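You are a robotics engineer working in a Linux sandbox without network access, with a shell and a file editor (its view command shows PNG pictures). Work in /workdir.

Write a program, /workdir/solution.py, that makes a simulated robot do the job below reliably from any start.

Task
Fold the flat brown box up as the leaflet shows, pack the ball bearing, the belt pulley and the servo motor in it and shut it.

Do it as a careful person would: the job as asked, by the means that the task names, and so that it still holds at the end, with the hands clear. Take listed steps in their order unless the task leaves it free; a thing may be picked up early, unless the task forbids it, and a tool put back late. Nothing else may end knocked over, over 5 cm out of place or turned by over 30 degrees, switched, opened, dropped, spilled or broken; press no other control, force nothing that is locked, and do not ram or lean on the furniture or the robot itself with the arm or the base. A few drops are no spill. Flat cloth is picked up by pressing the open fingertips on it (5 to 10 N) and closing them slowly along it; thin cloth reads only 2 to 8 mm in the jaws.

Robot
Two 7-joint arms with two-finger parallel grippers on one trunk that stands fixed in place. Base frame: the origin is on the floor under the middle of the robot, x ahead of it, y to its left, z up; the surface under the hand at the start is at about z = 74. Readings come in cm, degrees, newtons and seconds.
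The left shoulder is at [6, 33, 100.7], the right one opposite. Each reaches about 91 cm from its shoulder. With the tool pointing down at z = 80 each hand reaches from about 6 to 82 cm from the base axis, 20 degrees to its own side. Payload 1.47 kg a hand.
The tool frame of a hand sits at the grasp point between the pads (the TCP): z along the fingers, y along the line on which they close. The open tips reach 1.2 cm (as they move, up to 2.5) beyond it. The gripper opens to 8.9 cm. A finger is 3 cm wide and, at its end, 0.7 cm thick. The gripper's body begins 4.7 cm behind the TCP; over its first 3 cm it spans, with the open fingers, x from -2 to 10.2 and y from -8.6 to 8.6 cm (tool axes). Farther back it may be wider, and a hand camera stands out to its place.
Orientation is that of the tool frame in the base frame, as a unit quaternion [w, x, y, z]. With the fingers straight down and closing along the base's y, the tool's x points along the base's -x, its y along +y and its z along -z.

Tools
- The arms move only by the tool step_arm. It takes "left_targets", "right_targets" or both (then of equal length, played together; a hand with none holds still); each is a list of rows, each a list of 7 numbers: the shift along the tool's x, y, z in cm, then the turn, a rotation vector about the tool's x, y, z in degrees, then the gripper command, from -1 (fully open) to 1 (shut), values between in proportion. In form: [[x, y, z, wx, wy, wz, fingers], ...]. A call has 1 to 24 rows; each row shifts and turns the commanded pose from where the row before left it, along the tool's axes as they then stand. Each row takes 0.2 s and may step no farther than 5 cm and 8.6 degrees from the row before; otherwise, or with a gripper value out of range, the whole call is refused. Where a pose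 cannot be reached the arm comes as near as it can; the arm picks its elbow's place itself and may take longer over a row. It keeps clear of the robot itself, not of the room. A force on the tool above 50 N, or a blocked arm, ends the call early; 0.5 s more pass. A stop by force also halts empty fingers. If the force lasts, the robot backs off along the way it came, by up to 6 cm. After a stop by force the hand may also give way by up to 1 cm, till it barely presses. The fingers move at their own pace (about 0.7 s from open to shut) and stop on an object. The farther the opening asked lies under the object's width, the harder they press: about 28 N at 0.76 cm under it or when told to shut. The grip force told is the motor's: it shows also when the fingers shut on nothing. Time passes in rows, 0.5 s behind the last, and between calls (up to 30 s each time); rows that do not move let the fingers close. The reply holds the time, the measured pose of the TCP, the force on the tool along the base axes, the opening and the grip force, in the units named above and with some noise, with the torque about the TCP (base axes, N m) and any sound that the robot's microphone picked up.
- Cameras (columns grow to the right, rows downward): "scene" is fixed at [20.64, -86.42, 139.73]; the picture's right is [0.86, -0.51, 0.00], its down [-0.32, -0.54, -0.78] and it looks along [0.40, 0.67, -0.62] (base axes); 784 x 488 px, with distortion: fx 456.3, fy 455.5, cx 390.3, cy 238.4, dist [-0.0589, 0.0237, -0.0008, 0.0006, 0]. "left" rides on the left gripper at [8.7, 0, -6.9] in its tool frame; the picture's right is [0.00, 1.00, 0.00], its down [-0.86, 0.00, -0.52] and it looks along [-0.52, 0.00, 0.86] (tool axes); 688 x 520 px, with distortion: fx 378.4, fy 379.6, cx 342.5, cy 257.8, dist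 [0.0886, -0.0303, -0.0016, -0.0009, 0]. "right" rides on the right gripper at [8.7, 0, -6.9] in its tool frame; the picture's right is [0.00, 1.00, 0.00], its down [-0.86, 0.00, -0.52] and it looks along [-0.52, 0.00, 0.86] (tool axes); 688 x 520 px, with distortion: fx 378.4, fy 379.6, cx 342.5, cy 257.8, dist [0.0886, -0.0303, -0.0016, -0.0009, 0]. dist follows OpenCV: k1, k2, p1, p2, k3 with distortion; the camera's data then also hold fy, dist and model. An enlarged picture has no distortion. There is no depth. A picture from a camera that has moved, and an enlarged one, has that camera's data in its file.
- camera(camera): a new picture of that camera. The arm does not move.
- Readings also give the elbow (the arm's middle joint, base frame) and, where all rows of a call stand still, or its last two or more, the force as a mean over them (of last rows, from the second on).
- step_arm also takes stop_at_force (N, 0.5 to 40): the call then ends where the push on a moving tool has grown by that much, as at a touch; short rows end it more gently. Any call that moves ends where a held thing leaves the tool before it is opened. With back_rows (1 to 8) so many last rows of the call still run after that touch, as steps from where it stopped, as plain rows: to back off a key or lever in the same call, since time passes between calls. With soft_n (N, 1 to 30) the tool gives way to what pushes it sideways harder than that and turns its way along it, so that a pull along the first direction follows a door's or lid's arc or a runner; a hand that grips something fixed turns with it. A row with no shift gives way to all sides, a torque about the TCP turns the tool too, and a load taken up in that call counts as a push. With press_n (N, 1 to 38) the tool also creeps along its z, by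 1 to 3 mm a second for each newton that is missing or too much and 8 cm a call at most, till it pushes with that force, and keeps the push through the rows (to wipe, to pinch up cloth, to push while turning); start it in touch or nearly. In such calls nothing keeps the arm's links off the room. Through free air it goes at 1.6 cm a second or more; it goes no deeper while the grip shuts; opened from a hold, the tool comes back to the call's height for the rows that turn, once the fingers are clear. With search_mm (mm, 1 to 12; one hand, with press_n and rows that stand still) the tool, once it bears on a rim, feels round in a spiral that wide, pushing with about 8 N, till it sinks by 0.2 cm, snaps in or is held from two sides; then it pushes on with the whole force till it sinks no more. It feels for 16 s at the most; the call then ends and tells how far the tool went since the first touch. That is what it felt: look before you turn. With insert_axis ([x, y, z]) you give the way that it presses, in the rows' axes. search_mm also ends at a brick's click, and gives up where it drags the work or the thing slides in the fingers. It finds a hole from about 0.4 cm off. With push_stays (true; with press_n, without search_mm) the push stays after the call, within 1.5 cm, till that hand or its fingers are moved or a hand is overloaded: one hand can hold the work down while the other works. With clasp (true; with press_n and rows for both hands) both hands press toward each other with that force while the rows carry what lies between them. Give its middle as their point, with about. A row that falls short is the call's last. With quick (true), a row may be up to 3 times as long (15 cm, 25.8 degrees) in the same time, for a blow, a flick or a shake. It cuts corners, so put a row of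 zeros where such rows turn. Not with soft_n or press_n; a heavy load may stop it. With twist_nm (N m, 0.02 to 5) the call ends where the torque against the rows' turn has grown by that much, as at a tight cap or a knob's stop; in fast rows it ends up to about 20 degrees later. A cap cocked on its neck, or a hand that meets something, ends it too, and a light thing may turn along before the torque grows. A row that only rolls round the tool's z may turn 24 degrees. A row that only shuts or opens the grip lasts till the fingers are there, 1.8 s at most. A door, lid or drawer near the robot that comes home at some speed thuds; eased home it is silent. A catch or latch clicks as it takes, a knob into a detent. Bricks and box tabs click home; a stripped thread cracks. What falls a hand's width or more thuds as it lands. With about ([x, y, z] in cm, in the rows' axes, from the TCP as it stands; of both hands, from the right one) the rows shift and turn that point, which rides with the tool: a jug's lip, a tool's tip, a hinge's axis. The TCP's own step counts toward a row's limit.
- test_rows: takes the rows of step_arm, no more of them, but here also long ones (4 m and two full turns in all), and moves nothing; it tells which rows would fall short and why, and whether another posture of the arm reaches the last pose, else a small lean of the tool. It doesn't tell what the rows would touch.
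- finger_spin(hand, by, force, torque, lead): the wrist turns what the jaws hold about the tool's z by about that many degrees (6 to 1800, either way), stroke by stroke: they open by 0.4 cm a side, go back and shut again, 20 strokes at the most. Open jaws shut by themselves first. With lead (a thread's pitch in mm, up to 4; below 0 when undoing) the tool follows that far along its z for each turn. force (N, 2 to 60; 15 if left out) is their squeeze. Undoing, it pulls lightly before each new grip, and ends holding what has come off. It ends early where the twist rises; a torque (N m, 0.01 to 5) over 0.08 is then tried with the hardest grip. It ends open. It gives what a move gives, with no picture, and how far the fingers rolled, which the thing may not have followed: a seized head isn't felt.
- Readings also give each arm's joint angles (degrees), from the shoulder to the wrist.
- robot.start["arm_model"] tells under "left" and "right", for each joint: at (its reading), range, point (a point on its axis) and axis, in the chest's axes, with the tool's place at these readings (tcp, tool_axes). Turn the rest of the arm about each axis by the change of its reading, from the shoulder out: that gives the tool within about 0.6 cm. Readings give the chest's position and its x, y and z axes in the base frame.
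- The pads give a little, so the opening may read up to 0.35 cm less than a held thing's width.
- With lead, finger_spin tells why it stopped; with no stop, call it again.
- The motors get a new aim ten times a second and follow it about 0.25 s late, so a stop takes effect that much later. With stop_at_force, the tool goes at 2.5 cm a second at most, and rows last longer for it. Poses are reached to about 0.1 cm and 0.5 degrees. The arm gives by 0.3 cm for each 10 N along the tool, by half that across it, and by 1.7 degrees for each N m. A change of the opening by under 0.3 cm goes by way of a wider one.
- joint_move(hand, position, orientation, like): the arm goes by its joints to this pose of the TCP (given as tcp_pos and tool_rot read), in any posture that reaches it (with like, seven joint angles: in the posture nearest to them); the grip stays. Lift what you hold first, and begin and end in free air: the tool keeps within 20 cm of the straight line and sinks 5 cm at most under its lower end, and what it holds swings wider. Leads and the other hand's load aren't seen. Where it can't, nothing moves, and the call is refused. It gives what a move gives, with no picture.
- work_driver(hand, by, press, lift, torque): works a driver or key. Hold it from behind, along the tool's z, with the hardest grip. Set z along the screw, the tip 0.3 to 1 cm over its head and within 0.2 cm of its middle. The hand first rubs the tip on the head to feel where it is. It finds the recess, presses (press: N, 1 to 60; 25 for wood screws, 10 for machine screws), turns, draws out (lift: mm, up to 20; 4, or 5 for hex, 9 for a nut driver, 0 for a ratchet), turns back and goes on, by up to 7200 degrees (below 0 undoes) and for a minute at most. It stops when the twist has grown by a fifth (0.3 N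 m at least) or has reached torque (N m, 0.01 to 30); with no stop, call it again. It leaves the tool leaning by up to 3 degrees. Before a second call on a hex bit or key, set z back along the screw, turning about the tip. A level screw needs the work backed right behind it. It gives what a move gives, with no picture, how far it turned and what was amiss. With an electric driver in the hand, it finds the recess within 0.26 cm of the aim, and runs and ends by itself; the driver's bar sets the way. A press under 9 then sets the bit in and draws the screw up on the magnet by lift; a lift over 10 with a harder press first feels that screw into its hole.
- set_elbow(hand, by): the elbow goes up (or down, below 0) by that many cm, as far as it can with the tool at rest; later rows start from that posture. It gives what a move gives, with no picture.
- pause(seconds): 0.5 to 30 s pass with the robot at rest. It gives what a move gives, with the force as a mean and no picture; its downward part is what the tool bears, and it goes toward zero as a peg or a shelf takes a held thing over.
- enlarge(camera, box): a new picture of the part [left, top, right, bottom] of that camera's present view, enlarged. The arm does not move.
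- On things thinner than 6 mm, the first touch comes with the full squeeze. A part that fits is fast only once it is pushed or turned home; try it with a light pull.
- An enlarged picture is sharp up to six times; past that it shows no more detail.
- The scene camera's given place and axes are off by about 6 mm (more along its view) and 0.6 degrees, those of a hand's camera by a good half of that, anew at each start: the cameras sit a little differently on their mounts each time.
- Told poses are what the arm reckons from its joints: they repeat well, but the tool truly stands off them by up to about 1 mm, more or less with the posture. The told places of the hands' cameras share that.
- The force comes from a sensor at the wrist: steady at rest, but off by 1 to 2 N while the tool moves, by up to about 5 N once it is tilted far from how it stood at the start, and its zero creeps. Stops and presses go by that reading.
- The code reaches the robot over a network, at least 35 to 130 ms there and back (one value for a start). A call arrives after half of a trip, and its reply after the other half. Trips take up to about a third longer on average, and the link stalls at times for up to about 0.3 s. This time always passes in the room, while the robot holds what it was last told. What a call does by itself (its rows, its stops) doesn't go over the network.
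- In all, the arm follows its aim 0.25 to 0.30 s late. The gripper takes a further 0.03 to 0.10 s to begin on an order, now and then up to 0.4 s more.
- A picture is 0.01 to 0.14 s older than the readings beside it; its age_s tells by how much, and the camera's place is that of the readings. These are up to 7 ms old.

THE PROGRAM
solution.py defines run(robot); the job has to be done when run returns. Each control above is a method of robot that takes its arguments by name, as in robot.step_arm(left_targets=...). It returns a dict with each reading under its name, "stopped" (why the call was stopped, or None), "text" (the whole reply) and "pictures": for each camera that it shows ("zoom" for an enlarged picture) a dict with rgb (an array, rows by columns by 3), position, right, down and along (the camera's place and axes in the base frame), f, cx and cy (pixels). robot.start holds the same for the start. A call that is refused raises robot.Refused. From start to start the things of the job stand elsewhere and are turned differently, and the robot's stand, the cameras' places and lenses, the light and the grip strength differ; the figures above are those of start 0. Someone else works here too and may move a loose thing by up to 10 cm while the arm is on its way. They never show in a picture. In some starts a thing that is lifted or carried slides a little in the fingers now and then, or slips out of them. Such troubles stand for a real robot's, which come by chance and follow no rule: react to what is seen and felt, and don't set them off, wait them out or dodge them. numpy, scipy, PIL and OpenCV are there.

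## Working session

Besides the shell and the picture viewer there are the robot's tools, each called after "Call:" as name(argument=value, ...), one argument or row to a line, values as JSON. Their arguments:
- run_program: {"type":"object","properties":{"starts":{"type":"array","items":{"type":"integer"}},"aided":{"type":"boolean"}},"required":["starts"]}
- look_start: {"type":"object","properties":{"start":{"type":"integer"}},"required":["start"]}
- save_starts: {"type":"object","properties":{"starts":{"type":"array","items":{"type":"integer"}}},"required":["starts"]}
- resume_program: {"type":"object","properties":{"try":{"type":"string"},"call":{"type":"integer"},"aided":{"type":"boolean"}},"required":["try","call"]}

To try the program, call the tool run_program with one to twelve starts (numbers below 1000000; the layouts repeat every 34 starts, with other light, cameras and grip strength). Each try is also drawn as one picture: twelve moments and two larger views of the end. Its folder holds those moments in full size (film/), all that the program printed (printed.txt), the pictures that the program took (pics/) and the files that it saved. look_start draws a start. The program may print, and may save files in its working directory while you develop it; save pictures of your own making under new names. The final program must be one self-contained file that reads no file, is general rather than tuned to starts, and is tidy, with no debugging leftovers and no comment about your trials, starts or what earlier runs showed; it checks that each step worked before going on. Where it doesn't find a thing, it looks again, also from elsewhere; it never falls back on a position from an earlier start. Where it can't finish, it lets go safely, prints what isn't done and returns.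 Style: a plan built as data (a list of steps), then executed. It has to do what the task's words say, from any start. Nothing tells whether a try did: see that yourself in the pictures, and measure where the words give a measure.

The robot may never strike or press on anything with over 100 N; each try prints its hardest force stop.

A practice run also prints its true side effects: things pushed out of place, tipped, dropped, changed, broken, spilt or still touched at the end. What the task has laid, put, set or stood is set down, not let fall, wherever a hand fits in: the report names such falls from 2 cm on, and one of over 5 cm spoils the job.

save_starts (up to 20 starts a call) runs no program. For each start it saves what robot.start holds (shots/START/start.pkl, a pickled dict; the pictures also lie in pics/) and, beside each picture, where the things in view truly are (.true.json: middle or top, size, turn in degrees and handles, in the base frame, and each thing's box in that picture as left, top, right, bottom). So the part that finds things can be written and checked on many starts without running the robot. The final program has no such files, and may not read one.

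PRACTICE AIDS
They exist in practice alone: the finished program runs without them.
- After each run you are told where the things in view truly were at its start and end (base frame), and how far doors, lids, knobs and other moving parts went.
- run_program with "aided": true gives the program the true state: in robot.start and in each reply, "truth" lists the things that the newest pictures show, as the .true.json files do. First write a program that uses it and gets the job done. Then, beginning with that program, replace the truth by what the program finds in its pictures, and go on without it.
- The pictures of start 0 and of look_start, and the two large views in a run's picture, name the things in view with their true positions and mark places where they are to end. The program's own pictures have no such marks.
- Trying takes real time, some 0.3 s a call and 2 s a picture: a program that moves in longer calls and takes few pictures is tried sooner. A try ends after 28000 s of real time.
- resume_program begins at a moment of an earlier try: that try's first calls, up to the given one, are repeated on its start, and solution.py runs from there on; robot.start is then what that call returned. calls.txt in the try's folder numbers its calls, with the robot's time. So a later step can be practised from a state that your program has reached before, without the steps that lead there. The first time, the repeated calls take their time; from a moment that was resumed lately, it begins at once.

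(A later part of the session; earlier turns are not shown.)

```bash
cd /workdir && cat src/b_sight.py src/d_pack.py src/z_dev.py
```

```text
# The blank, in its own frame: x across it, y from the middle of the floor toward the front wall.
CARD = 0.3
HALF_X, HALF_Y, WALL = 10.15, 8.65, 5.32
EAR_Y = 8.33
SIDES = {-1: "near", 1: "far"}
ENDS = {-1: "back", 1: "front"}


def both_ways(half):
    return half + [(-x, y) for x, y in reversed(half)]


def cut_blank():
    """Each panel's parent and outline. The outline's last and first corner lie on its crease."""
    panels = {
        "floor": (None, both_ways([(HALF_X, -HALF_Y), (HALF_X, 8.75)])),
        "front wall": ("floor", both_ways([(10.25, 8.75), (10.25, 14.05)])),
        "wall top": ("front wall", both_ways([(9.9, 14.05), (9.9, 14.75)])),
        "inner wall": ("wall top", both_ways([(9.85, 14.75), (9.53, 19.82)])),
        "back wall": ("floor", both_ways([(10.15, -HALF_Y), (10.15, -13.96)])),
        "lid": ("back wall", both_ways([(9.68, -13.96), (9.68, -30.24)])),
        "flap": ("lid", both_ways([(9.25, -30.24), (8.05, -34.7)]))}
    for side, name in SIDES.items():
        wing = [(9.68, -14.5), (11.05, -15.05), (12.55, -16.4), (14.18, -19.3), (14.18, -27.85), (9.68, -29.65)]
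        wall = [(HALF_X, -EAR_Y), (HALF_X + WALL, -EAR_Y), (HALF_X + WALL, EAR_Y), (HALF_X, EAR_Y)]
        ear = [(10.4, EAR_Y), (10.4, 14.32), (14.3, 14.32), (15.28, 12.3), (15.28, EAR_Y)]
        panels[f"{name} wing"] = "lid", [(side * x, y) for x, y in wing]
        panels[f"{name} side"] = "floor", [(side * x, y) for x, y in wall]
        for end, place in ENDS.items():
            panels[f"{name} {place} ear"] = f"{name} side", [(side * x, end * y) for x, y in ear]
    return {name: hinged(parent, np.array([(x, y, CARD / 2) for x, y in outline])) for name, (parent, outline) in panels.items()}


def hinged(parent, outline):
    """A panel with the axis about which it folds up."""
    axis = outline[0] - outline[-1]
    return parent, outline, axis * np.sign(np.cross(axis, outline[1] - outline[0])[2])


def rim_weights(corners):
    own, following = np.eye(corners), np.roll(np.eye(corners), -1, 0)
    rim = np.linspace(0.92 * own + 0.08 * following, 0.08 * own + 0.92 * following, RIM_COUNT, axis=1).reshape(-1, corners)
    return rim, 0.9 * rim + 0.1 / corners


PANELS = cut_blank()
RIM_COUNT = 10
RIM = {name: rim_weights(len(outline)) for name, (_, outline, _) in PANELS.items()}
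Rim = namedtuple("Rim", "index normals ends share")


class Box:
    """Where the box stands, and by how much each panel is folded up."""

    def __init__(self, x, y, yaw, folds=()):
        self.origin, self.yaw, self.rot = np.array([x, y, TABLE]), yaw, turn(UP, yaw)
        self.folds = {**dict.fromkeys(PANELS, 0.0), **dict(folds)}

    def world(self, points):
        return self.origin + np.asarray(points, float) @ self.rot.T

    def local(self, points):
        return (np.asarray(points, float) - self.origin) @ self.rot

    def aim(self, point, rot, opening=0.0):
        return Aim(self.world(point), self.rot @ rot, opening)

    def folded(self, folds):
        return Box(*self.origin[:2], self.yaw, {**self.folds, **folds})

    def slabs(self):
        """Each panel's outline as it stands, once on either face of the card."""
        frames, slabs = {None: (self.rot, self.origin)}, {}
        for name, (parent, outline, axis) in PANELS.items():
            fold, (rot, shift) = turn(axis, self.folds[name]), frames[parent]
            frames[name] = rot, shift = rot @ fold, rot @ (outline[0] - fold @ outline[0]) + shift
            slabs[name] = (outline + [[CARD / 2 * UP], [-CARD / 2 * UP]]) @ rot.T + shift
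        return slabs


class Grid:
    """A raster on the table: rows run along x, columns along y."""

    def __init__(self, low, high, cell):
        self.low, self.cell = np.array(low, float), cell
        x, y = np.meshgrid(*(np.arange(first, last, cell) for first, last in zip(low, high)), indexing="ij")
        self.points = np.stack([x, y, np.full_like(x, TABLE)], -1)

    def peak(self, scores):
        index = np.unravel_index(np.argmax(scores), scores.shape)
        return self.points[index], scores[index]


DESK = Grid((10, -75), (96, 52), 0.5)
CAMERA_PLACE, CAMERA_AXIS = np.array([8.7, 0, -6.9]), np.array([-0.52, 0, 0.86])  # in the tool's axes
MOUNT_DOUBT = np.array([0.35, 0.35, 0.35, 0.35, 0.35, 0.35])  # cm and degrees by which a camera may sit off its told place
FINGER_IN_VIEW = np.array([(0.19, 0.6), (0.29, 0.6), (0.5, 0.9), (0.5, 1), (0.23, 1), (0.17, 0.72)])


class Camera:
    """What is known of a hand's camera: how it sits on its mount, and in what colour it shows the table's wood."""

    def __init__(self):
        self.mount, self.wood, self.calibrated = np.zeros(6), None, False


class View:
    """An undistorted picture from a hand's camera, taken with the jaws wide open.

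    `tint` holds how red, how yellow and how light each pixel is, measured from the wood; `card` runs from -1 (no) to 1 (yes)."""

    def __init__(self, picture, camera):
        self.told, self.mount = picture, camera.mount
        self.lens = np.array([[picture["f"], 0, picture["cx"]], [0, picture["fy"], picture["cy"]], [0, 0, 1]])
        height, width = picture["rgb"].shape[:2]
        clear = np.ones((height, width), np.float32)
        for side in (-1, 1):
            cv2.fillPoly(clear, [np.int32((FINGER_IN_VIEW * [side, 1] + [0.5, 0]) * [width, height])], 0)
        rgb, clear = (cv2.undistort(layer, self.lens, np.array(picture["dist"], float)) for layer in (np.float32(picture["rgb"]), clear))
        self.clear = np.float32(cv2.erode(clear, np.ones((3, 3))) > 0.99)
        red, green, blue = cv2.split(np.log(cv2.GaussianBlur(rgb, (0, 0), 0.7) + 4))
        tint = np.dstack([red - green, green - blue, green])
        if camera.wood is None:
            light = tint[(self.clear > 0) & (green > np.median(green))]
            warm = light[light[:, 1] > np.percentile(light[:, 1], 80) - 0.12]
            camera.wood = np.median(warm[warm[:, 2] > np.percentile(warm[:, 2], 75)], 0)
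        self.tint = tint - camera.wood
        self.card = np.clip(np.minimum(self.tint[..., 0] / 0.04 - 1, 2 * (self.tint[..., 2] + 1.9)), -1, 1) * self.clear

    def eye(self, mount=None):
        """Place and axes of the camera, corrected by a shift and a turn in its own axes."""
        mount = self.mount if mount is None else mount
        axes = np.array([self.told[key] for key in ("right", "down", "along")], float).T
        return self.told["position"] + axes @ mount[:3], axes @ cv2.Rodrigues(np.radians(mount[3:]))[0]

    def project(self, points, mount=None):
        """Column and row at which points show."""
        position, axes = self.eye(mount)
        rays = (points - position) @ axes @ self.lens.T
        return rays[..., :2] / np.maximum(rays[..., 2:], 0.1)

    def from_above(self, layer, grid, height=0.0):
        """One of the picture's layers, laid onto a level plane over the table."""
        return sample(layer, self.project(grid.points + height * UP))

    def silhouette(self, box):
        return painted([self.project(slab) for slab in box.slabs().values()], self.card.shape)


def sample(layer, pixels):
    return cv2.remap(layer, np.float32(pixels), None, cv2.INTER_LINEAR)


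def painted(shapes, size):
    """A mask of convex shapes."""
    mask = np.zeros(size, np.uint8)
    for corners in shapes:
        cv2.fillConvexPoly(mask, cv2.convexHull(np.int32(np.round(corners.reshape(-1, 2) * 16))), 1, shift=4)
    return mask


def bare_table(views):
    """Where the raster shows wood or card, rather than the floor, paper or other things."""
    votes = 0
    for view in views:
        _, yellowness, lightness = cv2.split(cv2.blur(view.tint, (5, 5)))
        warm = (yellowness > -0.05) & (lightness > -0.55)
        votes = votes + view.from_above(np.where(warm, view.clear, -view.clear), DESK)
    _, labels, sizes, _ = cv2.connectedComponentsWithStats(np.uint8(votes > 0), connectivity=4)
    return labels == 1 + np.argmax(sizes[1:, cv2.CC_STAT_AREA])


def locate(views, box, yaws):
    """Searches the whole table for the shape that the box, as it is folded, covers in the pictures."""
    cards, half = [view.from_above(view.card, DESK) for view in views], 100

    def agreement(view, card, slabs):
        eye = view.eye()[0]
        shadows = [eye + (slab - eye) * (eye[2] - TABLE) / (eye[2] - slab[..., 2:]) for slab in slabs]
        shape = painted([(shadow - box.origin)[..., 1::-1] / DESK.cell + half for shadow in shadows], (2 * half + 1,) * 2)
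        return cv2.filter2D(card, -1, np.float32(2.0 * shape - cv2.dilate(shape, np.ones((9, 9)))), borderType=cv2.BORDER_CONSTANT)

    found = []
    for yaw in yaws:
        slabs = Box(*box.origin[:2], yaw, box.folds).slabs().values()
        at, score = DESK.peak(sum(agreement(view, card, slabs) for view, card in zip(views, cards)))
        found.append((score, *at[:2], yaw))
    return Box(*max(found)[1:], box.folds)


def scan_folds(views, box, expected):
    """Tries each panel in question at all angles. Where the pictures can't tell, it keeps to the expected one."""
    def merit(box):
        covered = sum(cv2.mean(view.card, mask)[0] * cv2.countNonZero(mask) for view in views for mask in [view.silhouette(box)])
        return covered - 3 * sum(abs(box.folds[name] - angle) for name, angle in expected.items())

    def scanned(box, names):
        for name in names:
            box = max((box.folded({name: angle}) for angle in (box.folds[name], *range(-12, 115, 6))), key=merit)
        return box

    names = [name for name in PANELS if name in expected]
    return scanned(max(scanned(box.folded(expected), names), scanned(box, names[::-1]), key=merit), names)


def rim_points(box):
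    """Points along the edges of all panels, on either face, and for each a point a little further inside its panel."""
    slabs = box.slabs()
    points, inner = (np.concatenate([RIM[name][layer] @ slabs[name] for name in PANELS], 1) for layer in (0, 1))
    return points, inner.mean(0)


def measure_rim(view, box, reach):
    """Follows the box's outline in a picture. Returns which rim points show, their normals, and where the card truly ends."""
    points, inner = rim_points(box)
    pixels = view.project(points)
    along = np.gradient(pixels.mean(0).reshape(-1, RIM_COUNT, 2), axis=1).reshape(-1, 2)
    normals = along[:, ::-1] * [1, -1] / (np.linalg.norm(along, axis=1, keepdims=True) + 1e-9)
    normals *= np.sign(np.sum(normals * (pixels.mean(0) - view.project(inner)), 1, keepdims=True))
    face = np.argmax(np.sum(pixels * normals, -1), 0)
    pixels = pixels[face, np.arange(len(face))]
    across = pixels[:, None] + np.arange(-reach, reach + 1)[:, None] * normals[:, None]
    card, clear, model = (sample(np.float32(layer), across) for layer in (view.card, view.clear, view.silhouette(box)))
    shown = (clear.min(1) > 0.99) & (model[:, reach + 2:].max(1) < 0.5) & (model[:, :reach - 1].min(1) > 0.5)
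    found = shown & (card[:, :2].mean(1) > 0.3) & (card[:, -2:].mean(1) < -0.3)
    ends = np.sum(pixels * normals, 1) + card.sum(1) / 2
    return Rim((face[found], np.flatnonzero(found)), normals[found], ends[found], found.sum() / max(shown.sum(), 1))


def adjust(views, box, calibrate=False):
    """Fits the box's pose and folds to its outline in the pictures, and if asked the camera's mount as well."""
    names, mount = list(PANELS)[1:], views[0].mount
    start = state = np.array([*box.origin[:2], box.yaw, *(box.folds[name] for name in names), *mount])
    play = [6 if box.folds[name] else 2 if name.endswith(" ear") else 0.3 for name in names]
    doubt = np.array([10, 10, 20, *play, *MOUNT_DOUBT * (1 if calibrate else 1e-3)])

    def boxed(state):
        return Box(*state[:3], zip(names, state[3:-6]))

    def misses(state, rims):
        points = rim_points(boxed(state))[0]
        return np.concatenate([np.sum(view.project(points[rim.index], state[-6:]) * rim.normals, 1) - rim.ends
                               for view, rim in zip(views, rims)])

    for reach in (10, 10, 7, 5, 5):
        rims = [measure_rim(view, boxed(state), reach) for view in views]
        miss = misses(state, rims)
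        slopes = np.stack([misses(state + 0.01 * step, rims) - miss for step in np.diag(doubt)], 1) / 0.01
        weighted = slopes.T * 0.2 / (1 + (4 * miss / reach) ** 2)
        state = state - doubt * np.linalg.solve(weighted @ slopes + np.eye(len(state)), weighted @ miss + (state - start) / doubt)
        mount[:] = state[-6:]
    return boxed(state), np.mean([measure_rim(view, boxed(state), 10).share for view in views]) * (len(miss) > 30)


def find_box(views, box, expected, spread):
    """Fits the box to the pictures, within `spread` degrees of its last heading. Also tells what share of its outline agrees."""
    standing = {name: angle for name, angle in box.folds.items() if abs(angle) > 10}
    placed, _ = adjust(views, locate(views, box.folded(expected), box.yaw + np.arange(-spread, spread + 1, 2.0)))
    return adjust(views, scan_folds(views, Box(*placed.origin[:2], placed.yaw, standing), {**standing, **expected}))


Part = namedtuple("Part", "at yaw seen", defaults=[True])
PART_TOP, PART_CELL = 1.8, 0.2
PATCH_X, PATCH_Y = np.mgrid[-20:21, -20:21] * PART_CELL


def ring(inner, outer):
    return abs(np.hypot(PATCH_X, PATCH_Y) - (inner + outer) / 2) <= (outer - inner) / 2


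def block(half_width, low, high):
    return (abs(PATCH_X) <= half_width) & (PATCH_Y >= low) & (PATCH_Y <= high)


# How each part looks from above: patches in its own axes, the colour of each, and how much it counts.
LOOKS = {"ball bearing": [(ring(1.3, 1.95), "red", 1), (ring(0, 1.2), "no red", 1), (ring(2.1, 2.9), "no red", 1)],
         "belt pulley": [(ring(0, 0.3), "hole", 0.3), (ring(0.6, 2.1), "grey", 2), (ring(2.4, 3.2), "no grey", 2)],
         "servo motor": [(block(1.9, -2.1, 1.5), "blue or grey", 1), (block(1.9, 0.5, 1.5), "blue", 1.5), (block(1.5, -1.5, 0.3), "grey", 0.1),
                         (block(2.9, -2.9, 2.3) & ~block(2.1, -2.1, 1.5) & ~block(2.9, 0.5, 1.1), "warm", 1)]}


def colours(view, grid):
    """The share that each colour has in each cell of a raster at the height of the parts' tops."""
    redness, yellowness, lightness = cv2.split(view.from_above(view.tint, grid, PART_TOP))
    red, blue, cold, hole = (np.clip(0.5 + excess, 0, 1) for excess in (
        (redness - 0.3) / 0.2, (-0.38 - yellowness) / 0.15, (-0.075 - yellowness) / 0.05,
        (cv2.medianBlur(cv2.blur(lightness, (5, 5)), 5) - lightness - 0.2) / 0.3))
    grey = cold * (1 - blue) * (1 - red) * (lightness > -0.9)
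    layers = {"red": red, "no red": 1 - red, "blue": blue, "grey": grey, "no grey": 1 - grey, "blue or grey": blue + grey,
              "warm": (1 - cold) * (1 - red), "hole": hole}
    clear = view.from_above(view.clear, grid, PART_TOP)
    return {name: layer * clear for name, layer in layers.items()}


def best_match(layers, grid, name):
    """Where, and turned how, a part's look agrees best with the colours, and how well."""
    matches = []
    for yaw in range(0, 360, 5) if name == "servo motor" else [0]:
        agreement, spin = 1.0, cv2.getRotationMatrix2D((len(PATCH_X) // 2,) * 2, yaw, 1)
        for patch, colour, weight in LOOKS[name]:
            kernel = cv2.warpAffine(np.float32(patch), spin, patch.shape)
            agreement = agreement * np.maximum(cv2.filter2D(layers[colour], -1, kernel / kernel.sum()), 1e-3) ** weight
        at, score = grid.peak(agreement)
        matches.append((score, Part(at, yaw)))
    return max(matches, key=lambda match: match[0])


def find_parts(views, middle, radius):
    """The parts that show round a point in any of the pictures."""
    grid = Grid(np.subtract(middle[:2], radius), np.add(middle[:2], radius), PART_CELL)
    seen, parts = [colours(view, grid) for view in views], {}
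    for name in LOOKS:
        score, part = max((best_match(layers, grid, name) for layers in seen), key=lambda match: match[0])
        if score > 0.3:
            parts[name] = part
    return parts


PACKING = {"ball bearing": (-5.6, 1.2), "belt pulley": (0.0, -1.2), "servo motor": (5.6, 1.2)}  # places in the tray
# Ways to grip each part: the heading of the pads and their middle, in the part's own axes, and the width that they meet.
GRIPS = {"ball bearing": [(direction, (0, 0), 4.7) for direction in range(0, 180, 15)],
         "belt pulley": [(direction, (0, 0), 4.4) for direction in range(0, 180, 15)],
         "servo motor": [(90, (0, -1.4), 4.0), (0, (-1.2, -0.25), 3.6)]}
READY = 7.4  # opening of the jaws on the way down to a part
TIP_CLEARANCE = 0.3


def distance_from(box, points, half_width, back, front):
    """How far points are from a rectangle that goes with the box."""
    x, y, _ = np.moveaxis(box.local(points), -1, 0)
    return np.hypot(np.maximum(abs(x) - half_width, 0), np.maximum(np.maximum(back - y, y - front), 0))


def in_the_way(job, points):
    """Whether a part lying there would be met by the box or the hands, or be too far off to take from straight above."""
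    room = distance_from(job.place, points, 15.5, -35, 24)
    for pose in on_the_way(job.box, job.place):
        room = np.minimum(room, np.minimum(distance_from(pose, points, 15.5, -35, 14.4), distance_from(pose, points, 10, 0, 20)) + 0.7)
    return (room < 4.5) | (np.linalg.norm((points - SHOULDERS["left"])[..., :2], axis=-1) > REACH)


def free_spot(job, name):
    """The nearest patch of bare table that is out of the way."""
    edge_room = cv2.distanceTransform(np.uint8(job.bare), cv2.DIST_L2, 5) * DESK.cell
    way_room = cv2.distanceTransform(np.uint8(~in_the_way(job, DESK.points)), cv2.DIST_L2, 5) * DESK.cell
    part_room = np.min([np.linalg.norm(DESK.points - part.at, axis=-1) for other, part in job.parts.items() if other != name], 0)
    room = np.minimum(np.minimum(edge_room - 3.5, 1.5 * way_room - 0.7), part_room - 7.0)
    spot, _ = DESK.peak(np.minimum(room, 2.5) - 0.04 * np.linalg.norm(DESK.points - job.parts[name].at, axis=-1) - 9 * (room <= 0))
    if room.max() <= 0:
        raise Failed(f"there is no free spot for the {name}")
    return spot


class Grasp(namedtuple("Grasp", "yaw lean width offset")):
    """The left hand's hold on a part: `offset` leads from the part's middle to the pads, in axes that turn with the hand."""

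    def aim(self, at, opening):
        slant = np.sin(np.radians(self.lean))
        tip = at + turn(UP, self.yaw) @ (self.offset + [1.2 * slant, 0, TIP_CLEARANCE + PAD * slant])
        return with_jaws(Aim(tip, down(self.yaw, self.lean, self.yaw + 180), self.width), opening)


def with_jaws(aim, opening):
    return Aim.at_tcp(aim.tcp, aim.rot, opening)


def choose_grasp(job, name):
    """The grasp that is in reach with the least lean and leaves the fingers most room."""
    part, choices = job.parts[name], []
    azimuth = bearing_of(part.at - SHOULDERS["left"])
    rim = rim_points(job.box)[0][0]
    walls = rim[rim[:, 2] > TABLE + 2] * [1, 1, 0] + TABLE * UP
    for direction, point, width in GRIPS[name]:
        yaw = azimuth + (part.yaw + direction - azimuth + 90) % 180 - 90
        leaning = (Grasp(yaw, lean, width, turn(UP, part.yaw - yaw) @ [*point, 0]) for lean in range(0, 41, 5))
        grasp = next((grasp for grasp in leaning if in_reach("left", grasp.aim(part.at, 0))), None)
        if grasp:
            fingers, knuckles = (grasp.aim(part.at, 0).tip + np.outer([-span, span], heading(yaw + 90)) for span in (READY / 2 + 0.6, 6.5))
            room = min(cdist(fingers, [other.at for other in job.parts.values() if other is not part]).min() - 2.5,
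                       cdist([*fingers, *knuckles], walls).min(initial=np.inf))
            choices.append((3 * max(0, 3.0 - room) + grasp.lean / 10 + abs(yaw - azimuth) / 120, grasp))
    if not choices:
        raise Failed(f"the {name} is out of reach")
    return min(choices, key=lambda choice: choice[0])[1]


def move_part(job, name, spot, yaw=None, height=3.5):
    """Picks a part up, carries it over at a height and sets it down gently."""
    arms, part, grasp = job.arms, job.parts[name], choose_grasp(job, name)
    arms.travel("left", grasp.aim(part.at, READY))
    arms.move({"left": [grasp.aim(part.at, 0)] * 5})
    if abs(arms.width("left") - grasp.width) > 0.8:
        raise Failed(f"the {name} isn't between the jaws")
    job.carried = name
    goal = (grasp if yaw is None else grasp._replace(yaw=yaw)).aim(spot, 0)
    arms.travel("left", goal.raised(2.0), height, carrying=True)
    if arms.width("left") < grasp.width - 1.0:
        raise Failed(f"the {name} slipped out")
    set_down(job, goal.raised(-0.8))
    job.parts[name] = Part(np.array([*spot[:2], TABLE]), part.yaw, seen=False)


def set_down(job, lowest):
    """Lowers the held part till it bears on something, and lets go."""
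    arms = job.arms
    arms.move({"left": lowest}, step=0.2, stop_at_force=3, carrying=True)
    rest = with_jaws(arms.here("left"), arms.width("left") + 1.5)
    arms.move({"left": [rest] * 3 + [rest.raised(9)]}, step=2.0, free=True)
    job.carried = None


def strays(job):
    return [name for name, part in job.parts.items() if in_the_way(job, part.at)]


def make_room(job):
    rest(job, "right")
    for name in strays(job):
        find_part(job, name)
        move_part(job, name, free_spot(job, name))


def packed(job, name):
    x, y, _ = job.box.local(job.parts[name].at)
    return job.parts[name].seen and abs(x) < 6.8 and -5.6 < y < 4.6


def tray_spot(job, name):
    """The part's own place in the tray, or the nearest one that leaves room for the fingers."""
    spots = np.array([(x, y, CARD) for x in np.linspace(-5.6, 5.6, 15) for y in np.linspace(-2.4, 2.4, 5)])
    others = job.box.local([part.at for other, part in job.parts.items() if other != name])
    room = np.linalg.norm((spots[:, None] - others) * [1, 0.6, 0], axis=-1).min(1)
    return job.box.world(spots[np.argmax(np.minimum(room, 5.4) - 0.02 * np.linalg.norm(spots[:, :2] - PACKING[name], axis=1))])


def pack(job, name):
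    rest(job, "right")
    find_part(job, name)
    if packed(job, name):
        return
    if choose_grasp(job, name).lean > 0:
        move_part(job, name, free_spot(job, name))
        find_part(job, name)
    move_part(job, name, tray_spot(job, name), job.box.yaw, 7.5)

np.set_printoptions(precision=2,suppress=True,linewidth=200)
_log=open('log.txt','w'); T={}; JOB=None; N=[0]; VERB=[2]
def print(*a): _log.write(' '.join(str(x) for x in a)+'\n'); _log.flush()
def note(r):
    t=r.get('truth')
    if t:
        if isinstance(t,dict): t=t.get('things',[])
        for x in t: T[x['name'].replace('flat brown box ','')]=x
SH={'left side':'Sf','right side':'Sn','left front ear':'Eff','right front ear':'Efn','left back ear':'Ebf','right back ear':'Ebn','front wall':'FW','wall top':'WT','inner wall':'IW','back wall':'BW','lid':'LID','left lid wing':'Wf','right lid wing':'Wn','lid flap':'FL'}
_prev={}
def angles(all=False):
    o=[]
    for k,s in SH.items():
        if k in T and 'now' in T[k]:
            v=round(T[k]['now'])
            if (all and v) or abs(v-_prev.get(k,0))>=1: o.append(f'{s}={v}')
            _prev[k]=v
    return ' '.join(o)
def f1(v): return '['+' '.join(f'{x:.1f}' for x in v)+']'
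def f2(v): return '['+' '.join(f'{x:.2f}' for x in v)+']'
def trace(arms,control,a):
    r=arms.reply; note(r); N[0]+=1
    if not VERB[0] and not ('out of reach' in r['text']): return
    box=JOB.box or Box(0,0,0); s=f"{N[0]:3d} {'jm' if control=='joint_move' else 'press' if 'press_n' in a else 'touch' if 'stop_at_force' in a else 'mv' if control=='step_arm' else control}"
    for h in HANDS:
        if h+'_targets' in a or a.get('hand')==h or (VERB[0]>1 and np.linalg.norm(arms.force(h))>3 and np.linalg.norm(arms.force(h)-_prev.get(h,0))>2.5):
            tcp,rot=arms.pose(h); w=arms.width(h)
            s+=f" {h[0].upper()}{f2(box.local(tcp+finger_length(w)*rot[:,2]))}"
            F=arms.force(h)@box.rot; _prev[h]=arms.force(h)
            if np.linalg.norm(F)>1.6: s+=f"F{f1(F)}"
            q=np.array(r[h+'_joint angles'])
            if control=='joint_move' or (np.abs(q[[0,2,4,6]])>163).any() or q[1]>108 or q[1]<-106 or q[3]>170 or q[3]<12 or q[5]<-85: s+=' q'+str(np.int32(np.round(q)).tolist()).replace(' ','')
            if w>0.05: s+=f" w{w:.2f}"+(f"/{r[h+'_finger_force']:.0f}N" if r[h+'_finger_force']>1 else '')
    if 'flat brown box' in T:
        b=T['flat brown box']; d=box.local(b['centre']); dy=(b['yaw']-box.yaw)%360-180
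        k=f"{f1(d)}{dy:.0f}/{b['tilt']}"
        if k!=_prev.get('box'): s+=' box'+k
        _prev['box']=k
    s+=' '+angles()
    for n in GRIPS:
        if n in T:
            c=np.array(T[n]['centre'])
            if n in _prev and np.linalg.norm(c-_prev[n])>0.35: s+=f" {n.split()[1]}{f1(c)}/{T[n]['tilt']}"
            if n not in _prev or np.linalg.norm(c-_prev[n])>0.35: _prev[n]=c
    if r['stopped'] and 'as much' not in r['stopped']: s+=' STOP '+r['stopped'].split(';')[0][:110]
    for l in r['text'].split('\n'):
        if 'reach' in l or 'sound' in l.lower() or 'click' in l.lower() or 'heard' in l.lower(): s+=' !'+l[:160]
    print(s)
    if r['stopped'] and 'limit' in r['stopped']: print(r['text'])
import pickle
NAMES={'left side':'far side','right side':'near side','left front ear':'far front ear','right front ear':'near front ear','left back ear':'far back ear','right back ear':'near back ear','front wall':'front wall','wall top':'wall top','inner wall':'inner wall','back wall':'back wall','lid':'lid','left lid wing':'far wing','right lid wing':'near wing','lid flap':'flap'}
def true_box():
    b=T['flat brown box']; return Box(b['centre'][0],b['centre'][1],(b['yaw']%360)-180,{n:T[k]['now'] for k,n in NAMES.items() if k in T})
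def true_parts():
    return {n:Part(np.array([*T[n]['centre'][:2],TABLE]),T[n]['yaw']) for n in GRIPS if n in T}
K=[0]
_call=Arms.call
def _traced(self,control,**a):
    r=_call(self,control,**a); trace(self,control,a); return r
Arms.call=_traced
def photograph(job,hand):
    r=job.arms.robot.camera(camera=hand); note(r); K[0]+=1; N[0]+=1
    p=dict(r['pictures'][hand]); p['truth']={k:dict(v) for k,v in T.items()}; p['hand']=hand; p['step']=STEP[0]
    p['mount']=job.cameras[hand].mount.copy()
    t=r.get('truth') or []; p['fresh']=[x['name'] for x in (t.get('things',[]) if isinstance(t,dict) else t)]
    pickle.dump(p,open(f'{K[0]:02d}_{STEP[0]}_{hand}.pkl','wb'))
    return View(r['pictures'][hand],job.cameras[hand])
def cmpbox(b):
    if not T: return f'{f1(b.origin[:2])} {b.yaw:.1f} '+' '.join(f'{SH[k]}={b.folds[n]:.0f}' for k,n in NAMES.items() if abs(b.folds[n])>3)
    t=true_box(); d=t.local(b.origin)
    return f'd[{d[0]:5.2f} {d[1]:5.2f}] {(b.yaw-t.yaw+180)%360-180:5.2f} '+' '.join(f'{SH[k]}={b.folds[n]:.0f}/{t.folds[n]:.0f}' for k,n in NAMES.items() if abs(b.folds[n]-t.folds[n])>(12 if 'ear' in n.split() else 2 if n=='lid' else 6))
_adjust=adjust
def adjust(views,box,calibrate=False):
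    b,share=_adjust(views,box,calibrate); calibrate and print('see',len(views),f'{share:.2f}',cmpbox(b),f2(views[0].mount) if calibrate else ''); return b,share
_find_box=find_box
def find_box(views,*a):
    b,share=_find_box(views,*a); print('see',len(views),f'{share:.2f}',cmpbox(b)); return b,share
_find_parts=find_parts
def find_parts(*a):
    P=_find_parts(*a)
    if P: print('parts',' '.join(n.split()[1]+(f1(p.at[:2]-T[n]['centre'][:2]) if n in T else f1(p.at[:2])) for n,p in P.items()))
    return P
_carry_out=carry_out
def carry_out(job,step):
    i=ALL.index(step); STEP[0]=f's{i}'; print('==',i,step.what,job.arms.reply['time'])
    ok=_carry_out(job,step)
    if i==0 and ok: print('place',f1(job.place.origin),'box',f1(job.box.origin),round(job.box.yaw))
    return ok
STEP=['sv']; ALL=list(PLAN); _run=run; _Job=Job
def dev(robot,first=0,last=99,place=None,tries=4,mount=(0,)*6):
    global JOB,Job,TRIES
    note(robot.start); job=JOB=_Job(robot); Job=lambda robot: job; TRIES=tries
    if first>0:
        job.box=true_box().folded({k:v for st in ALL[:first] for k,v in (st.expected or {}).items()}).folded({n:T[k]['now'] for k,n in NAMES.items() if k in T}); job.parts=true_parts(); job.place=Box(*place,0.0); job.bare=np.ones(DESK.points.shape[:2],bool)
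        for h,m in zip(('right',),(mount,)): job.cameras[h].mount[:]=m; job.cameras[h].calibrated=True
    PLAN[:]=ALL[first:last+1]; _run(robot)
    if T: print('END',angles(True),{n:f1(true_box().local(T[n]['centre'])) for n in GRIPS if n in T})

def snap(job,cam,name,box=None):
    from PIL import Image
    r=job.arms.robot.enlarge(camera=cam,box=box) if box else job.arms.robot.camera(camera=cam)
    note(r); Image.fromarray(r['pictures']['zoom' if box else cam]['rgb']).save(name+'.png')
```

```bash
cd /workdir && cat lg sm; grep -n "^\[" runs/077_start112/log.txt | tail -30; ls runs/077_start112
```

```text
#!/bin/bash
# lg [pattern] : condensed log of a run
if [ -n "$1" ]; then d=$(ls -d /workdir/runs/$1*/ | tail -1); else d=$(ls -d /workdir/runs/*/ | tail -1); fi; echo $d
cat $d/log.txt | grep -v '^ *[0-9]* \(mv\|touch\|jm\) [LR]\[[^]]*\]\( w[0-9.]*\)\? *$' | sed 's/stopped in row/row/' | cut -c1-200
#!/usr/bin/env python3
# sm RUN [v]: summary of each start of a run; without v only what is unusual
import sys,glob,re,os
V=len(sys.argv)>2
for d in sorted(glob.glob('/workdir/runs/'+sys.argv[1]+'*/')):
    print('---',os.path.basename(d[:-1])); step='?'; n=0; worst=0
    for l in open(d+'log.txt'):
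        l=re.sub(' +',' ',l.strip())
        if l.startswith('=='): step=l.split()[1]; n=0
        elif l.startswith('see'):
            n+=1; m=re.match(r'see \d (\S+) d\[ ?(\S+) (\S+)\] (\S+)(.*)',l)
            if m and int(step)>=2: worst=max(worst,abs(float(m[2])),abs(float(m[3])))
            if V or n>1 or float(l.split()[2])<0.93 or (m and '=' in m[5]): print(f'[{step}]',l[:200])
        elif l.startswith('parts'):
            if V: print(f'[{step}]',l)
        elif re.match(r'\d+ ',l):
            if ('out of reach' in l or 'STOP' in l) and not ('left the tool' in l and (step=='9' or 'w8' in l)): print(f'[{step}]  ',l[:210])
        elif l and not re.match('left|right|chest|time|stopped in',l): print(f'[{step}]',l[:230])
    print('worst pose error',worst)
01_s0_right.pkl
02_s0_left.pkl
03_s0_left.pkl
04_s1_right.pkl
05_s1_right.pkl
06_s1_right.pkl
07_s4_right.pkl
08_s4_right.pkl
09_s5_right.pkl
10_s5_right.pkl
11_s6_right.pkl
12_s6_right.pkl
13_s7_right.pkl
14_s7_right.pkl
15_s8_right.pkl
16_s8_right.pkl
17_s9_right.pkl
18_s9_right.pkl
19_s10_right.pkl
20_s10_right.pkl
21_s11_right.pkl
22_s11_right.pkl
23_s11_right.pkl
24_s11_right.pkl
25_s11_right.pkl
26_s11_right.pkl
calls.txt
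film
film.png
log.txt
pics
printed.txt
solution.py
```

```bash
cd /workdir && sed -n '/== 11/,$p' runs/077_start112/log.txt | cut -c1-190 | head -150
```

```text
== 11 raise the back wall and fold the lid's wings and flap 477.3
213 mv L[0.04 11.09 10.09] box[0.1 0.0 0.2]0/0 
214 touch L[-0.01 11.09 8.00] 
215 mv R[0.06 -26.92 9.93] 
216 touch R[0.01 -26.95 1.34] 
217 touch R[0.02 -26.97 0.50] 
218 press R[0.02 -26.95 0.34]F[3.7 -2.4 19.1] 
219 mv L[-0.00 11.15 2.99] 
220 touch L[0.03 11.05 0.60] 
221 touch L[-0.03 11.09 0.04] 
222 mv L[0.03 11.09 0.09] 
223 touch L[0.07 10.55 0.10] IW=99
224 mv L[-0.01 10.51 0.02]F[-0.8 3.4 0.9] 
225 mv L[-0.01 10.49 0.02]F[-2.5 6.0 2.4] box[0.1 0.0 0.1]0/0 
226 mv L[-0.01 10.08 3.46]F[-0.1 5.1 0.4] box[0.1 -0.1 2.1]0/10 LID=4
227 mv L[-0.02 9.22 6.84]F[-2.0 8.8 2.0] box[0.1 -0.6 3.9]0/21 LID=8
228 mv L[0.15 7.34 10.16]F[0.1 7.7 3.0] box[0.2 -1.6 5.9]0/33 Sf=89 Sn=88 LID=11
229 mv L[0.02 3.31 13.20]F[0.2 2.1 1.0] box[0.2 -3.8 9.3]0/51 LID=28
230 mv L[-0.03 -1.23 15.58]F[0.4 1.6 1.9] box[0.2 -6.6 11.6]0/66 LID=42
231 mv L[-0.03 -6.20 16.35] box[0.1 -9.4 13.1]0/79 LID=56
232 mv L[-0.06 10.00 3.35] box[0.2 -0.5 3.7]0/17 Sn=89 LID=11
233 mv L[0.07 -18.50 16.06]F[0.3 -1.4 -0.9] Ebf=79 Ebn=79 BW=6
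234 touch L[-0.03 -18.53 1.21] 
235 touch L[0.05 -18.53 0.52] 
236 press R[-0.02 -26.97 0.42]F[-0.1 -0.4 7.7] 
237 mv R[-0.16 -26.93 8.04] 
238 mv R[-14.99 -38.08 12.02] 
239 mv R[-16.35 -22.75 10.26] 
240 mv R[-16.47 -21.45 10.08] 
241 touch R[-16.39 -21.49 3.05] 
242 press L[0.07 -18.55 0.40]F[4.9 -3.9 26.2] box[0.2 -0.4 3.3]0/15 LID=10
243 mv R[-16.43 -21.46 3.00] 
244 touch R[-16.39 -21.49 0.54] 
245 touch R[-16.44 -21.52 -0.02] 
246 mv R[-16.32 -21.47 0.09] 
247 touch R[-15.64 -21.47 -0.00] 
248 mv R[-15.62 -21.50 0.05]F[-7.8 0.8 -0.3] Wn=1
249 mv R[-15.62 -21.50 -0.00]F[-13.0 0.7 3.0] LID=9 Wn=0
250 mv R[-15.56 -21.53 0.66]F[-11.4 2.7 -1.9] Wn=8
251 mv R[-15.45 -21.59 1.24]F[-12.0 0.9 -2.5] Wn=15
252 mv R[-15.18 -21.57 2.01]F[-15.3 -0.0 1.2] Wn=25
253 mv R[-14.56 -21.57 3.00]F[-13.9 0.1 4.7] Wn=40
254 mv R[-16.76 -21.50 0.36] Wn=16
255 mv R[-7.88 -26.11 0.63]F[-9.8 -1.4 21.0] Wn=172
256 mv R[-13.46 -26.02 9.82] Wn=91
257 press L[0.07 -18.56 0.39]F[-0.7 0.9 29.4] 
258 mv R[-14.88 -37.04 11.86] 
259 mv R[-15.03 -38.02 12.05] 
260 mv R[0.07 -36.93 10.00] 
261 touch R[-0.04 -37.06 2.95] 
262 press L[0.07 -18.56 0.39]F[-3.3 8.3 30.1] 
263 mv R[0.02 -37.00 2.94] 
264 touch R[0.07 -36.99 0.65] 
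265 touch R[-0.10 -37.00 -0.01] 
266 mv R[0.02 -37.02 0.08] 
267 touch R[0.08 -36.30 0.08]F[-0.2 -1.6 0.2] 
268 mv R[-0.02 -36.28 -0.02]F[-1.4 -8.0 2.8] 
269 mv R[-0.02 -36.29 -0.02]F[-2.0 -13.8 2.6] 
270 mv R[-0.03 -36.24 0.58]F[0.7 -14.5 -0.7] FL=8
271 mv R[-0.03 -36.09 1.30]F[-0.0 -14.6 -0.5] FL=17
272 mv R[-0.04 -35.78 2.08]F[-1.0 -14.5 2.3] FL=28
273 mv R[-0.02 -35.30 2.87]F[-3.0 -14.3 5.8] FL=40
274 mv R[-0.04 -37.40 0.26] FL=16
275 mv R[0.09 -30.72 3.30]F[-0.8 -3.3 1.9] FL=111
276 mv L[0.09 -18.62 0.36]F[-1.8 6.7 28.3] R[-0.03 -33.33 10.17] FL=56
277 press L[0.09 -18.62 0.36]F[0.6 -1.3 26.1] 
278 mv R[16.47 -21.51 10.00] 
279 touch R[16.35 -21.52 3.06] 
280 press L[0.09 -18.63 0.34]F[-5.5 2.6 29.5] 
281 mv R[16.37 -21.50 3.03] 
282 touch R[16.43 -21.49 0.52] 
283 touch R[16.39 -21.53 -0.03] 
284 mv R[16.43 -21.56 0.06] 
285 touch R[15.78 -21.49 0.16] Wf=1
286 mv R[15.79 -21.53 -0.01]F[7.8 -0.3 2.5] Wf=0
287 mv R[15.79 -21.55 -0.00]F[12.8 -0.1 -0.4] Wf=1
288 mv R[15.72 -21.54 0.66]F[13.2 -0.0 -1.4] box[0.2 -0.4 3.2]0/15 Wf=9
289 mv R[15.51 -21.53 1.48]F[12.6 0.1 -1.2] Wf=20
290 mv R[15.21 -21.54 2.21]F[11.4 -0.5 0.7] Wf=30
291 mv R[14.65 -21.54 3.01]F[10.7 -0.7 3.5] Wf=42
292 mv R[16.89 -21.52 0.23] Wf=18
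293 mv R[8.18 -25.88 0.65]F[-3.4 0.6 10.1] Wf=172
294 mv R[13.55 -26.00 9.61] Wf=90
295 press L[0.12 -18.65 0.37]F[1.6 -2.7 26.3] 
296 mv R[13.56 -25.97 19.64] 
297 press L[0.11 -18.64 0.45]F[0.1 -0.6 8.1] Ebn=78
298 mv L[0.08 -18.52 9.81] box[0.1 -0.1 0.1]0/0 BW=4 LID=14
299 mv L[-0.15 3.77 15.92] 
300 touch L[0.09 7.55 7.57] 
301 mv L[-0.01 7.60 19.24] w8.89 
302 jm L[-6.95 31.88 23.99] q[11,-17,0,130,0,67,10] w8.89 
303 mv R[13.60 -25.98 20.86] w8.89 
304 jm R[-3.29 -3.06 35.48] q[33,-13,2,114,-12,64,39] w8.89 
306 jm R[-3.32 -20.91 35.43] q[9,-27,1,127,-4,61,11] w8.89 
see 2 0.99 d[-0.06 -0.06]  0.20 BW=15/4 LID=0/14
308 mv L[0.02 11.24 9.91] box[0.1 0.1 0.1]-0/0 
309 touch L[-0.03 11.12 8.03] 
310 mv R[0.12 -26.89 10.00] 
311 touch R[-0.01 -27.10 1.34] box[0.1 0.1 2.1]-0/10 LID=8 FL=54
312 touch R[0.05 -27.08 0.50] box[0.1 0.1 2.6]-0/12 FL=53
313 press R[0.08 -27.17 0.37]F[4.6 -2.4 19.8] box[0.1 0.1 2.7]-0/12 FL=52
314 mv L[-0.04 11.07 3.04] box[0.1 0.1 2.6]-0/12 FL=51
315 touch L[-0.05 11.14 0.60] 
316 touch L[0.01 11.04 0.01] 
317 mv L[-0.02 11.15 0.10] 
318 touch L[0.03 10.09 0.15] box[0.1 0.1 2.6]-0/13 LID=6
319 mv L[0.02 10.11 0.02]F[-2.7 5.0 3.8] box[0.1 0.1 2.5]-0/12 LID=5
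320 mv L[0.03 10.11 0.02]F[-1.3 6.0 3.6] 
321 mv L[0.04 9.33 3.47] box[0.1 -0.4 4.5]-0/21 LID=13
Trouble in 'raise the back wall and fold the lid's wings and flap': the tray didn't come up
322 mv L[0.01 9.27 14.06] box[0.1 0.1 2.6]-0/13 BW=6 LID=6 FL=50
323 mv R[-0.54 -26.81 12.83] box[0.2 0.4 0.1]-0/0 LID=10
324 mv L[-8.26 14.83 19.93] R[-10.45 -26.58 18.80] 
325 mv L[0.07 3.83 16.09] 
326 touch L[-0.02 7.54 7.44] 
327 mv L[-0.06 7.53 24.32] w8.89 
328 jm L[-6.83 32.14 24.04] q[12,-17,-2,130,-1,67,11] w8.89 BW=5
329 mv R[-10.56 -27.16 24.13] w8.89 
330 jm R[-3.37 -3.04 35.49] q[32,-14,3,114,-12,64,39] w8.89 
332 jm R[-3.47 -21.09 35.43] q[9,-28,0,127,-4,61,11] w8.89 
see 2 1.00 d[-0.13 -0.05] -0.15 BW=13/5 LID=0/10
334 mv L[0.03 11.04 10.00] box[0.1 0.0 0.1]0/0 
335 touch L[0.02 11.17 8.03] 
336 mv R[0.04 -26.80 10.00] 
337 touch R[0.00 -27.08 1.38] box[0.1 0.3 1.2]0/6 LID=5
338 touch R[0.03 -27.00 0.51] box[0.1 0.2 2.0]0/9 LID=4
339 press R[-0.01 -27.01 0.34]F[2.9 -1.9 19.4] 
340 mv L[-0.01 11.08 3.03] 
341 touch L[-0.03 11.18 0.60] 
342 touch L[0.02 11.05 -0.01] 
343 mv L[-0.05 11.12 0.07] 
344 touch L[-0.06 10.56 0.07] box[0.1 0.2 1.9]0/9 
345 mv L[0.08 10.52 -0.00]F[-0.3 3.1 1.1] 
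346 mv L[0.09 10.52 -0.01]F[-1.8 6.8 2.5] box[0.1 0.2 1.9]0/10 
347 mv L[-0.01 9.71 3.55] box[0.1 -0.2 4.0]0/19 LID=11
Trouble in 'raise the back wall and fold the lid's wings and flap': the tray didn't come up
348 mv L[0.08 9.70 13.94] box[0.1 0.2 2.2]0/11 BW=6 LID=4
349 mv R[-0.44 -26.80 12.82] box[0.1 0.4 0.1]0/0 LID=8 FL=49
350 mv L[-8.33 15.06 20.01] R[-10.40 -26.73 18.83] 
351 mv L[0.01 3.98 15.77] 
352 touch L[0.02 7.52 7.70] 
353 mv L[-0.01 7.44 24.31] w8.89 
354 jm L[-7.03 31.71 24.06] q[10,-17,0,130,0,66,10] w8.89 BW=5
355 mv R[-10.39 -27.38 24.19] w8.89 
356 jm R[-3.34 -3.01 35.48] q[32,-13,3,114,-12,64,39] w8.89 
358 jm R[-3.26 -20.95 35.42] q[9,-27,1,127,-4,61,11] w8.89 
see 2 1.00 d[-0.07 -0.14] -0.38 WT=29/80 BW=12/5 LID=0/8
Not done: raise the back wall and fold the lid's wings and flap; pack the ball bearing; pack the belt pulley; pack the servo motor; shut the lid
END Sf=89 Sn=89 Eff=90 Efn=90 Ebf=79 Ebn=78 FW=90 WT=80 IW=99 BW=5 LID=8 Wf=90 Wn=91 FL=49 {'ball bearing': '[-13.4 25.0 0.9]', 'belt pulley': '[4.6 23.2 0.9]', 'servo motor': '[13.7 26.3 0.
```

```bash
cd /workdir && for s in 108 109 110 111 113 114 117; do echo "-- $s"; sed -n '/== 11/,$p' runs/077_start$s/log.txt | cut -c1-190 | head -32 | tail -18; done 2>&1 | head -80
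```

```text
-- 108
229 mv L[-0.06 9.96 3.34]F[0.4 3.7 -0.0] box[0.1 -0.1 2.0]-1/10 LID=5
230 mv L[-0.03 9.07 6.69]F[-2.6 9.0 2.1] box[0.1 -0.6 3.8]-1/20 LID=8
231 mv L[0.12 7.40 10.13]F[-2.7 13.0 5.7] box[0.2 -1.4 5.6]-1/32 Sf=89 Sn=88 LID=10
232 mv L[0.47 3.46 13.49]F[1.2 6.7 5.9] R[-0.10 -27.28 0.37]F[1.7 -5.9 21.3] box[0.6 -3.5 6.9]-2/51 Sf=88 WT=80 IW=100 LID=0
233 mv L[0.31 -1.27 16.23]F[-0.7 5.6 10.8] box[0.6 -5.9 8.2]-2/69 
234 mv L[0.16 -6.48 17.36]F[-1.4 1.7 11.8] box[0.5 -8.5 8.8]-2/87 
235 mv L[-0.08 9.80 3.25] box[0.7 -1.3 4.2]-2/28 Sf=89 Sn=89
236 mv L[0.03 -18.53 16.05] Ebf=82 Ebn=82 BW=28
237 touch L[0.02 -18.42 1.30] 
238 touch L[0.02 -18.44 0.52] 
239 press R[-0.14 -27.21 0.46]F[-1.0 -3.1 7.0] 
240 mv R[-0.14 -27.00 8.15] 
241 mv R[-15.00 -38.01 11.97] 
242 mv R[-16.35 -22.84 10.14] 
243 mv R[-16.37 -21.57 10.02] 
244 touch R[-16.43 -21.49 3.01] 
245 press L[0.02 -18.47 0.40]F[5.2 -1.6 26.2] 
246 mv R[-16.40 -21.49 2.94] 
-- 109
211 mv L[-0.02 10.10 3.32]F[0.1 4.4 -0.0] box[-0.1 -0.1 2.0]-0/10 LID=5
212 mv L[-0.01 9.24 6.69]F[-1.1 9.2 1.9] box[-0.1 -0.6 3.8]-0/20 LID=8
213 mv L[0.11 7.56 10.11]F[-2.2 12.6 5.1] box[-0.0 -1.4 5.6]-0/32 Sf=89 Sn=88 LID=10
214 mv L[0.34 3.59 13.46]F[1.6 6.4 6.0] R[-0.07 -27.30 0.39]F[2.6 -4.2 21.4] box[0.3 -3.5 6.9]-1/51 Sf=88 WT=79 IW=100 LID=0
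215 mv L[0.27 -1.11 16.17]F[-0.7 5.3 10.5] box[0.2 -5.9 8.2]-1/69 
216 mv L[0.14 -6.40 17.31]F[-0.7 1.7 11.6] box[0.2 -8.5 8.8]-1/87 
217 mv L[-0.04 9.94 3.30] box[0.4 -1.3 4.3]-1/28 
218 mv L[0.17 -18.46 16.09]F[0.9 -1.0 -1.4] box[0.4 -1.3 4.2]-1/28 Sn=89 Ebf=82 Ebn=82 BW=28
219 touch L[-0.02 -18.57 1.25]F[1.2 -0.9 -1.4] Sf=89
220 touch L[-0.00 -18.57 0.51]F[1.5 -0.8 0.1] 
221 press R[-0.09 -27.24 0.48]F[-1.4 -1.3 7.4] 
222 mv R[-0.18 -26.95 8.11] 
223 mv R[-15.05 -37.96 12.00] 
224 mv R[-16.29 -22.81 10.13] 
225 mv R[-16.39 -21.49 10.01] 
226 touch R[-16.31 -21.52 2.98] 
227 press L[-0.01 -18.55 0.33]F[6.5 -2.9 26.1] 
228 mv R[-16.44 -21.45 3.03] 
-- 110
228 mv L[0.03 10.00 3.44]F[-1.7 5.2 0.0] box[0.1 -0.1 2.0]-0/10 LID=4
229 mv L[0.08 9.10 6.76]F[-2.5 9.1 1.8] box[0.1 -0.6 3.9]-0/20 LID=8
230 mv L[0.19 7.38 10.24]F[-3.2 13.0 5.6] box[0.2 -1.5 5.7]-0/32 Sf=89 LID=11
231 mv L[0.70 4.36 13.93]F[-1.8 19.7 12.7] R[-0.03 -27.32 0.38]F[2.6 -7.4 19.3] box[0.6 -3.2 7.9]-1/45 Sf=88 Sn=88 WT=80 IW=99 LID=17
232 mv L[0.30 -1.27 16.24]F[-1.9 5.6 11.3] box[0.5 -5.9 8.2]-1/69 LID=0
233 mv L[0.18 -6.60 17.38]F[-2.0 1.7 12.0] box[0.3 -8.6 8.8]-1/87 Sf=89 Sn=89
234 mv L[0.04 9.88 3.36] box[0.6 -1.4 4.2]-1/28 
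235 mv L[0.05 -18.60 15.95] Ebf=82 Ebn=82 BW=28
236 touch L[-0.03 -18.50 1.24] 
237 touch L[-0.02 -18.56 0.60] 
238 press R[-0.05 -27.17 0.48]F[-1.9 -3.2 7.1] 
239 mv R[-0.18 -27.00 8.25] 
240 mv R[-14.99 -37.99 11.92] 
241 mv R[-16.19 -22.82 10.15] box[0.6 -1.3 4.1]-1/27 BW=27
242 mv R[-16.35 -21.51 9.97] 
243 touch R[-16.43 -21.54 3.04] 
244 press L[-0.01 -18.50 0.42]F[3.5 -1.7 26.2] 
245 mv R[-16.33 -21.53 2.97] 
-- 111
257 mv L[-0.03 10.12 3.35]F[0.5 4.8 -0.1] box[-0.0 -0.1 2.0]0/10 Efn=90 LID=4
258 mv L[-0.02 9.24 6.77]F[-0.3 8.0 1.6] box[-0.0 -0.6 3.9]0/21 LID=8
259 mv L[0.05 7.55 10.18]F[-1.9 12.6 5.3] box[-0.0 -1.4 5.7]0/32 Sf=89 Sn=88 LID=10
260 mv L[0.19 3.52 13.56]F[3.1 4.1 3.6] R[-0.03 -27.36 0.34]F[2.6 -6.5 20.4] box[0.3 -3.5 6.9]-1/51 Sf=88 WT=79 IW=100 LID=0
261 mv L[0.15 -1.14 16.17]F[0.7 4.2 8.7] box[0.3 -5.8 8.2]-1/69 
262 mv L[0.10 -6.26 17.28]F[2.8 0.6 7.8] box[0.3 -8.4 8.8]-1/87 
263 mv L[-0.02 9.93 3.35] box[0.4 -1.3 4.3]-1/28 
264 mv L[-0.10 -18.47 15.87] Ebf=82 Ebn=82 BW=28
265 touch L[-0.02 -18.56 1.33] Sf=89 Sn=89
266 touch L[0.04 -18.54 0.47] box[0.4 -1.2 4.3]-1/28 
267 press R[-0.07 -27.34 0.46]F[0.7 -2.4 6.9] box[0.4 -1.2 4.2]-1/28 
268 mv R[-0.20 -27.04 8.10] 
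269 mv R[-15.01 -37.98 11.99] 
270 mv R[-16.34 -22.86 10.15] 
271 mv R[-16.39 -21.52 10.06] 
272 touch R[-16.40 -21.54 2.98] 
273 press L[0.03 -18.53 0.30]F[5.8 -1.0 26.3] 
274 mv R[-16.44 -21.50 2.90] 
-- 113
237 mv L[-0.04 9.98 3.42]F[-1.5 4.5 0.0] box[0.1 -0.1 2.0]-0/10 LID=5
238 mv L[0.01 9.11 6.78]F[-2.5 9.8 1.8] box[0.1 -0.6 3.8]-0/20 LID=8
239 mv L[0.17 7.43 10.17]F[-2.7 13.3 5.6] box[0.3 -1.4 5.6]-0/32 Sf=88 Sn=88 LID=10
```

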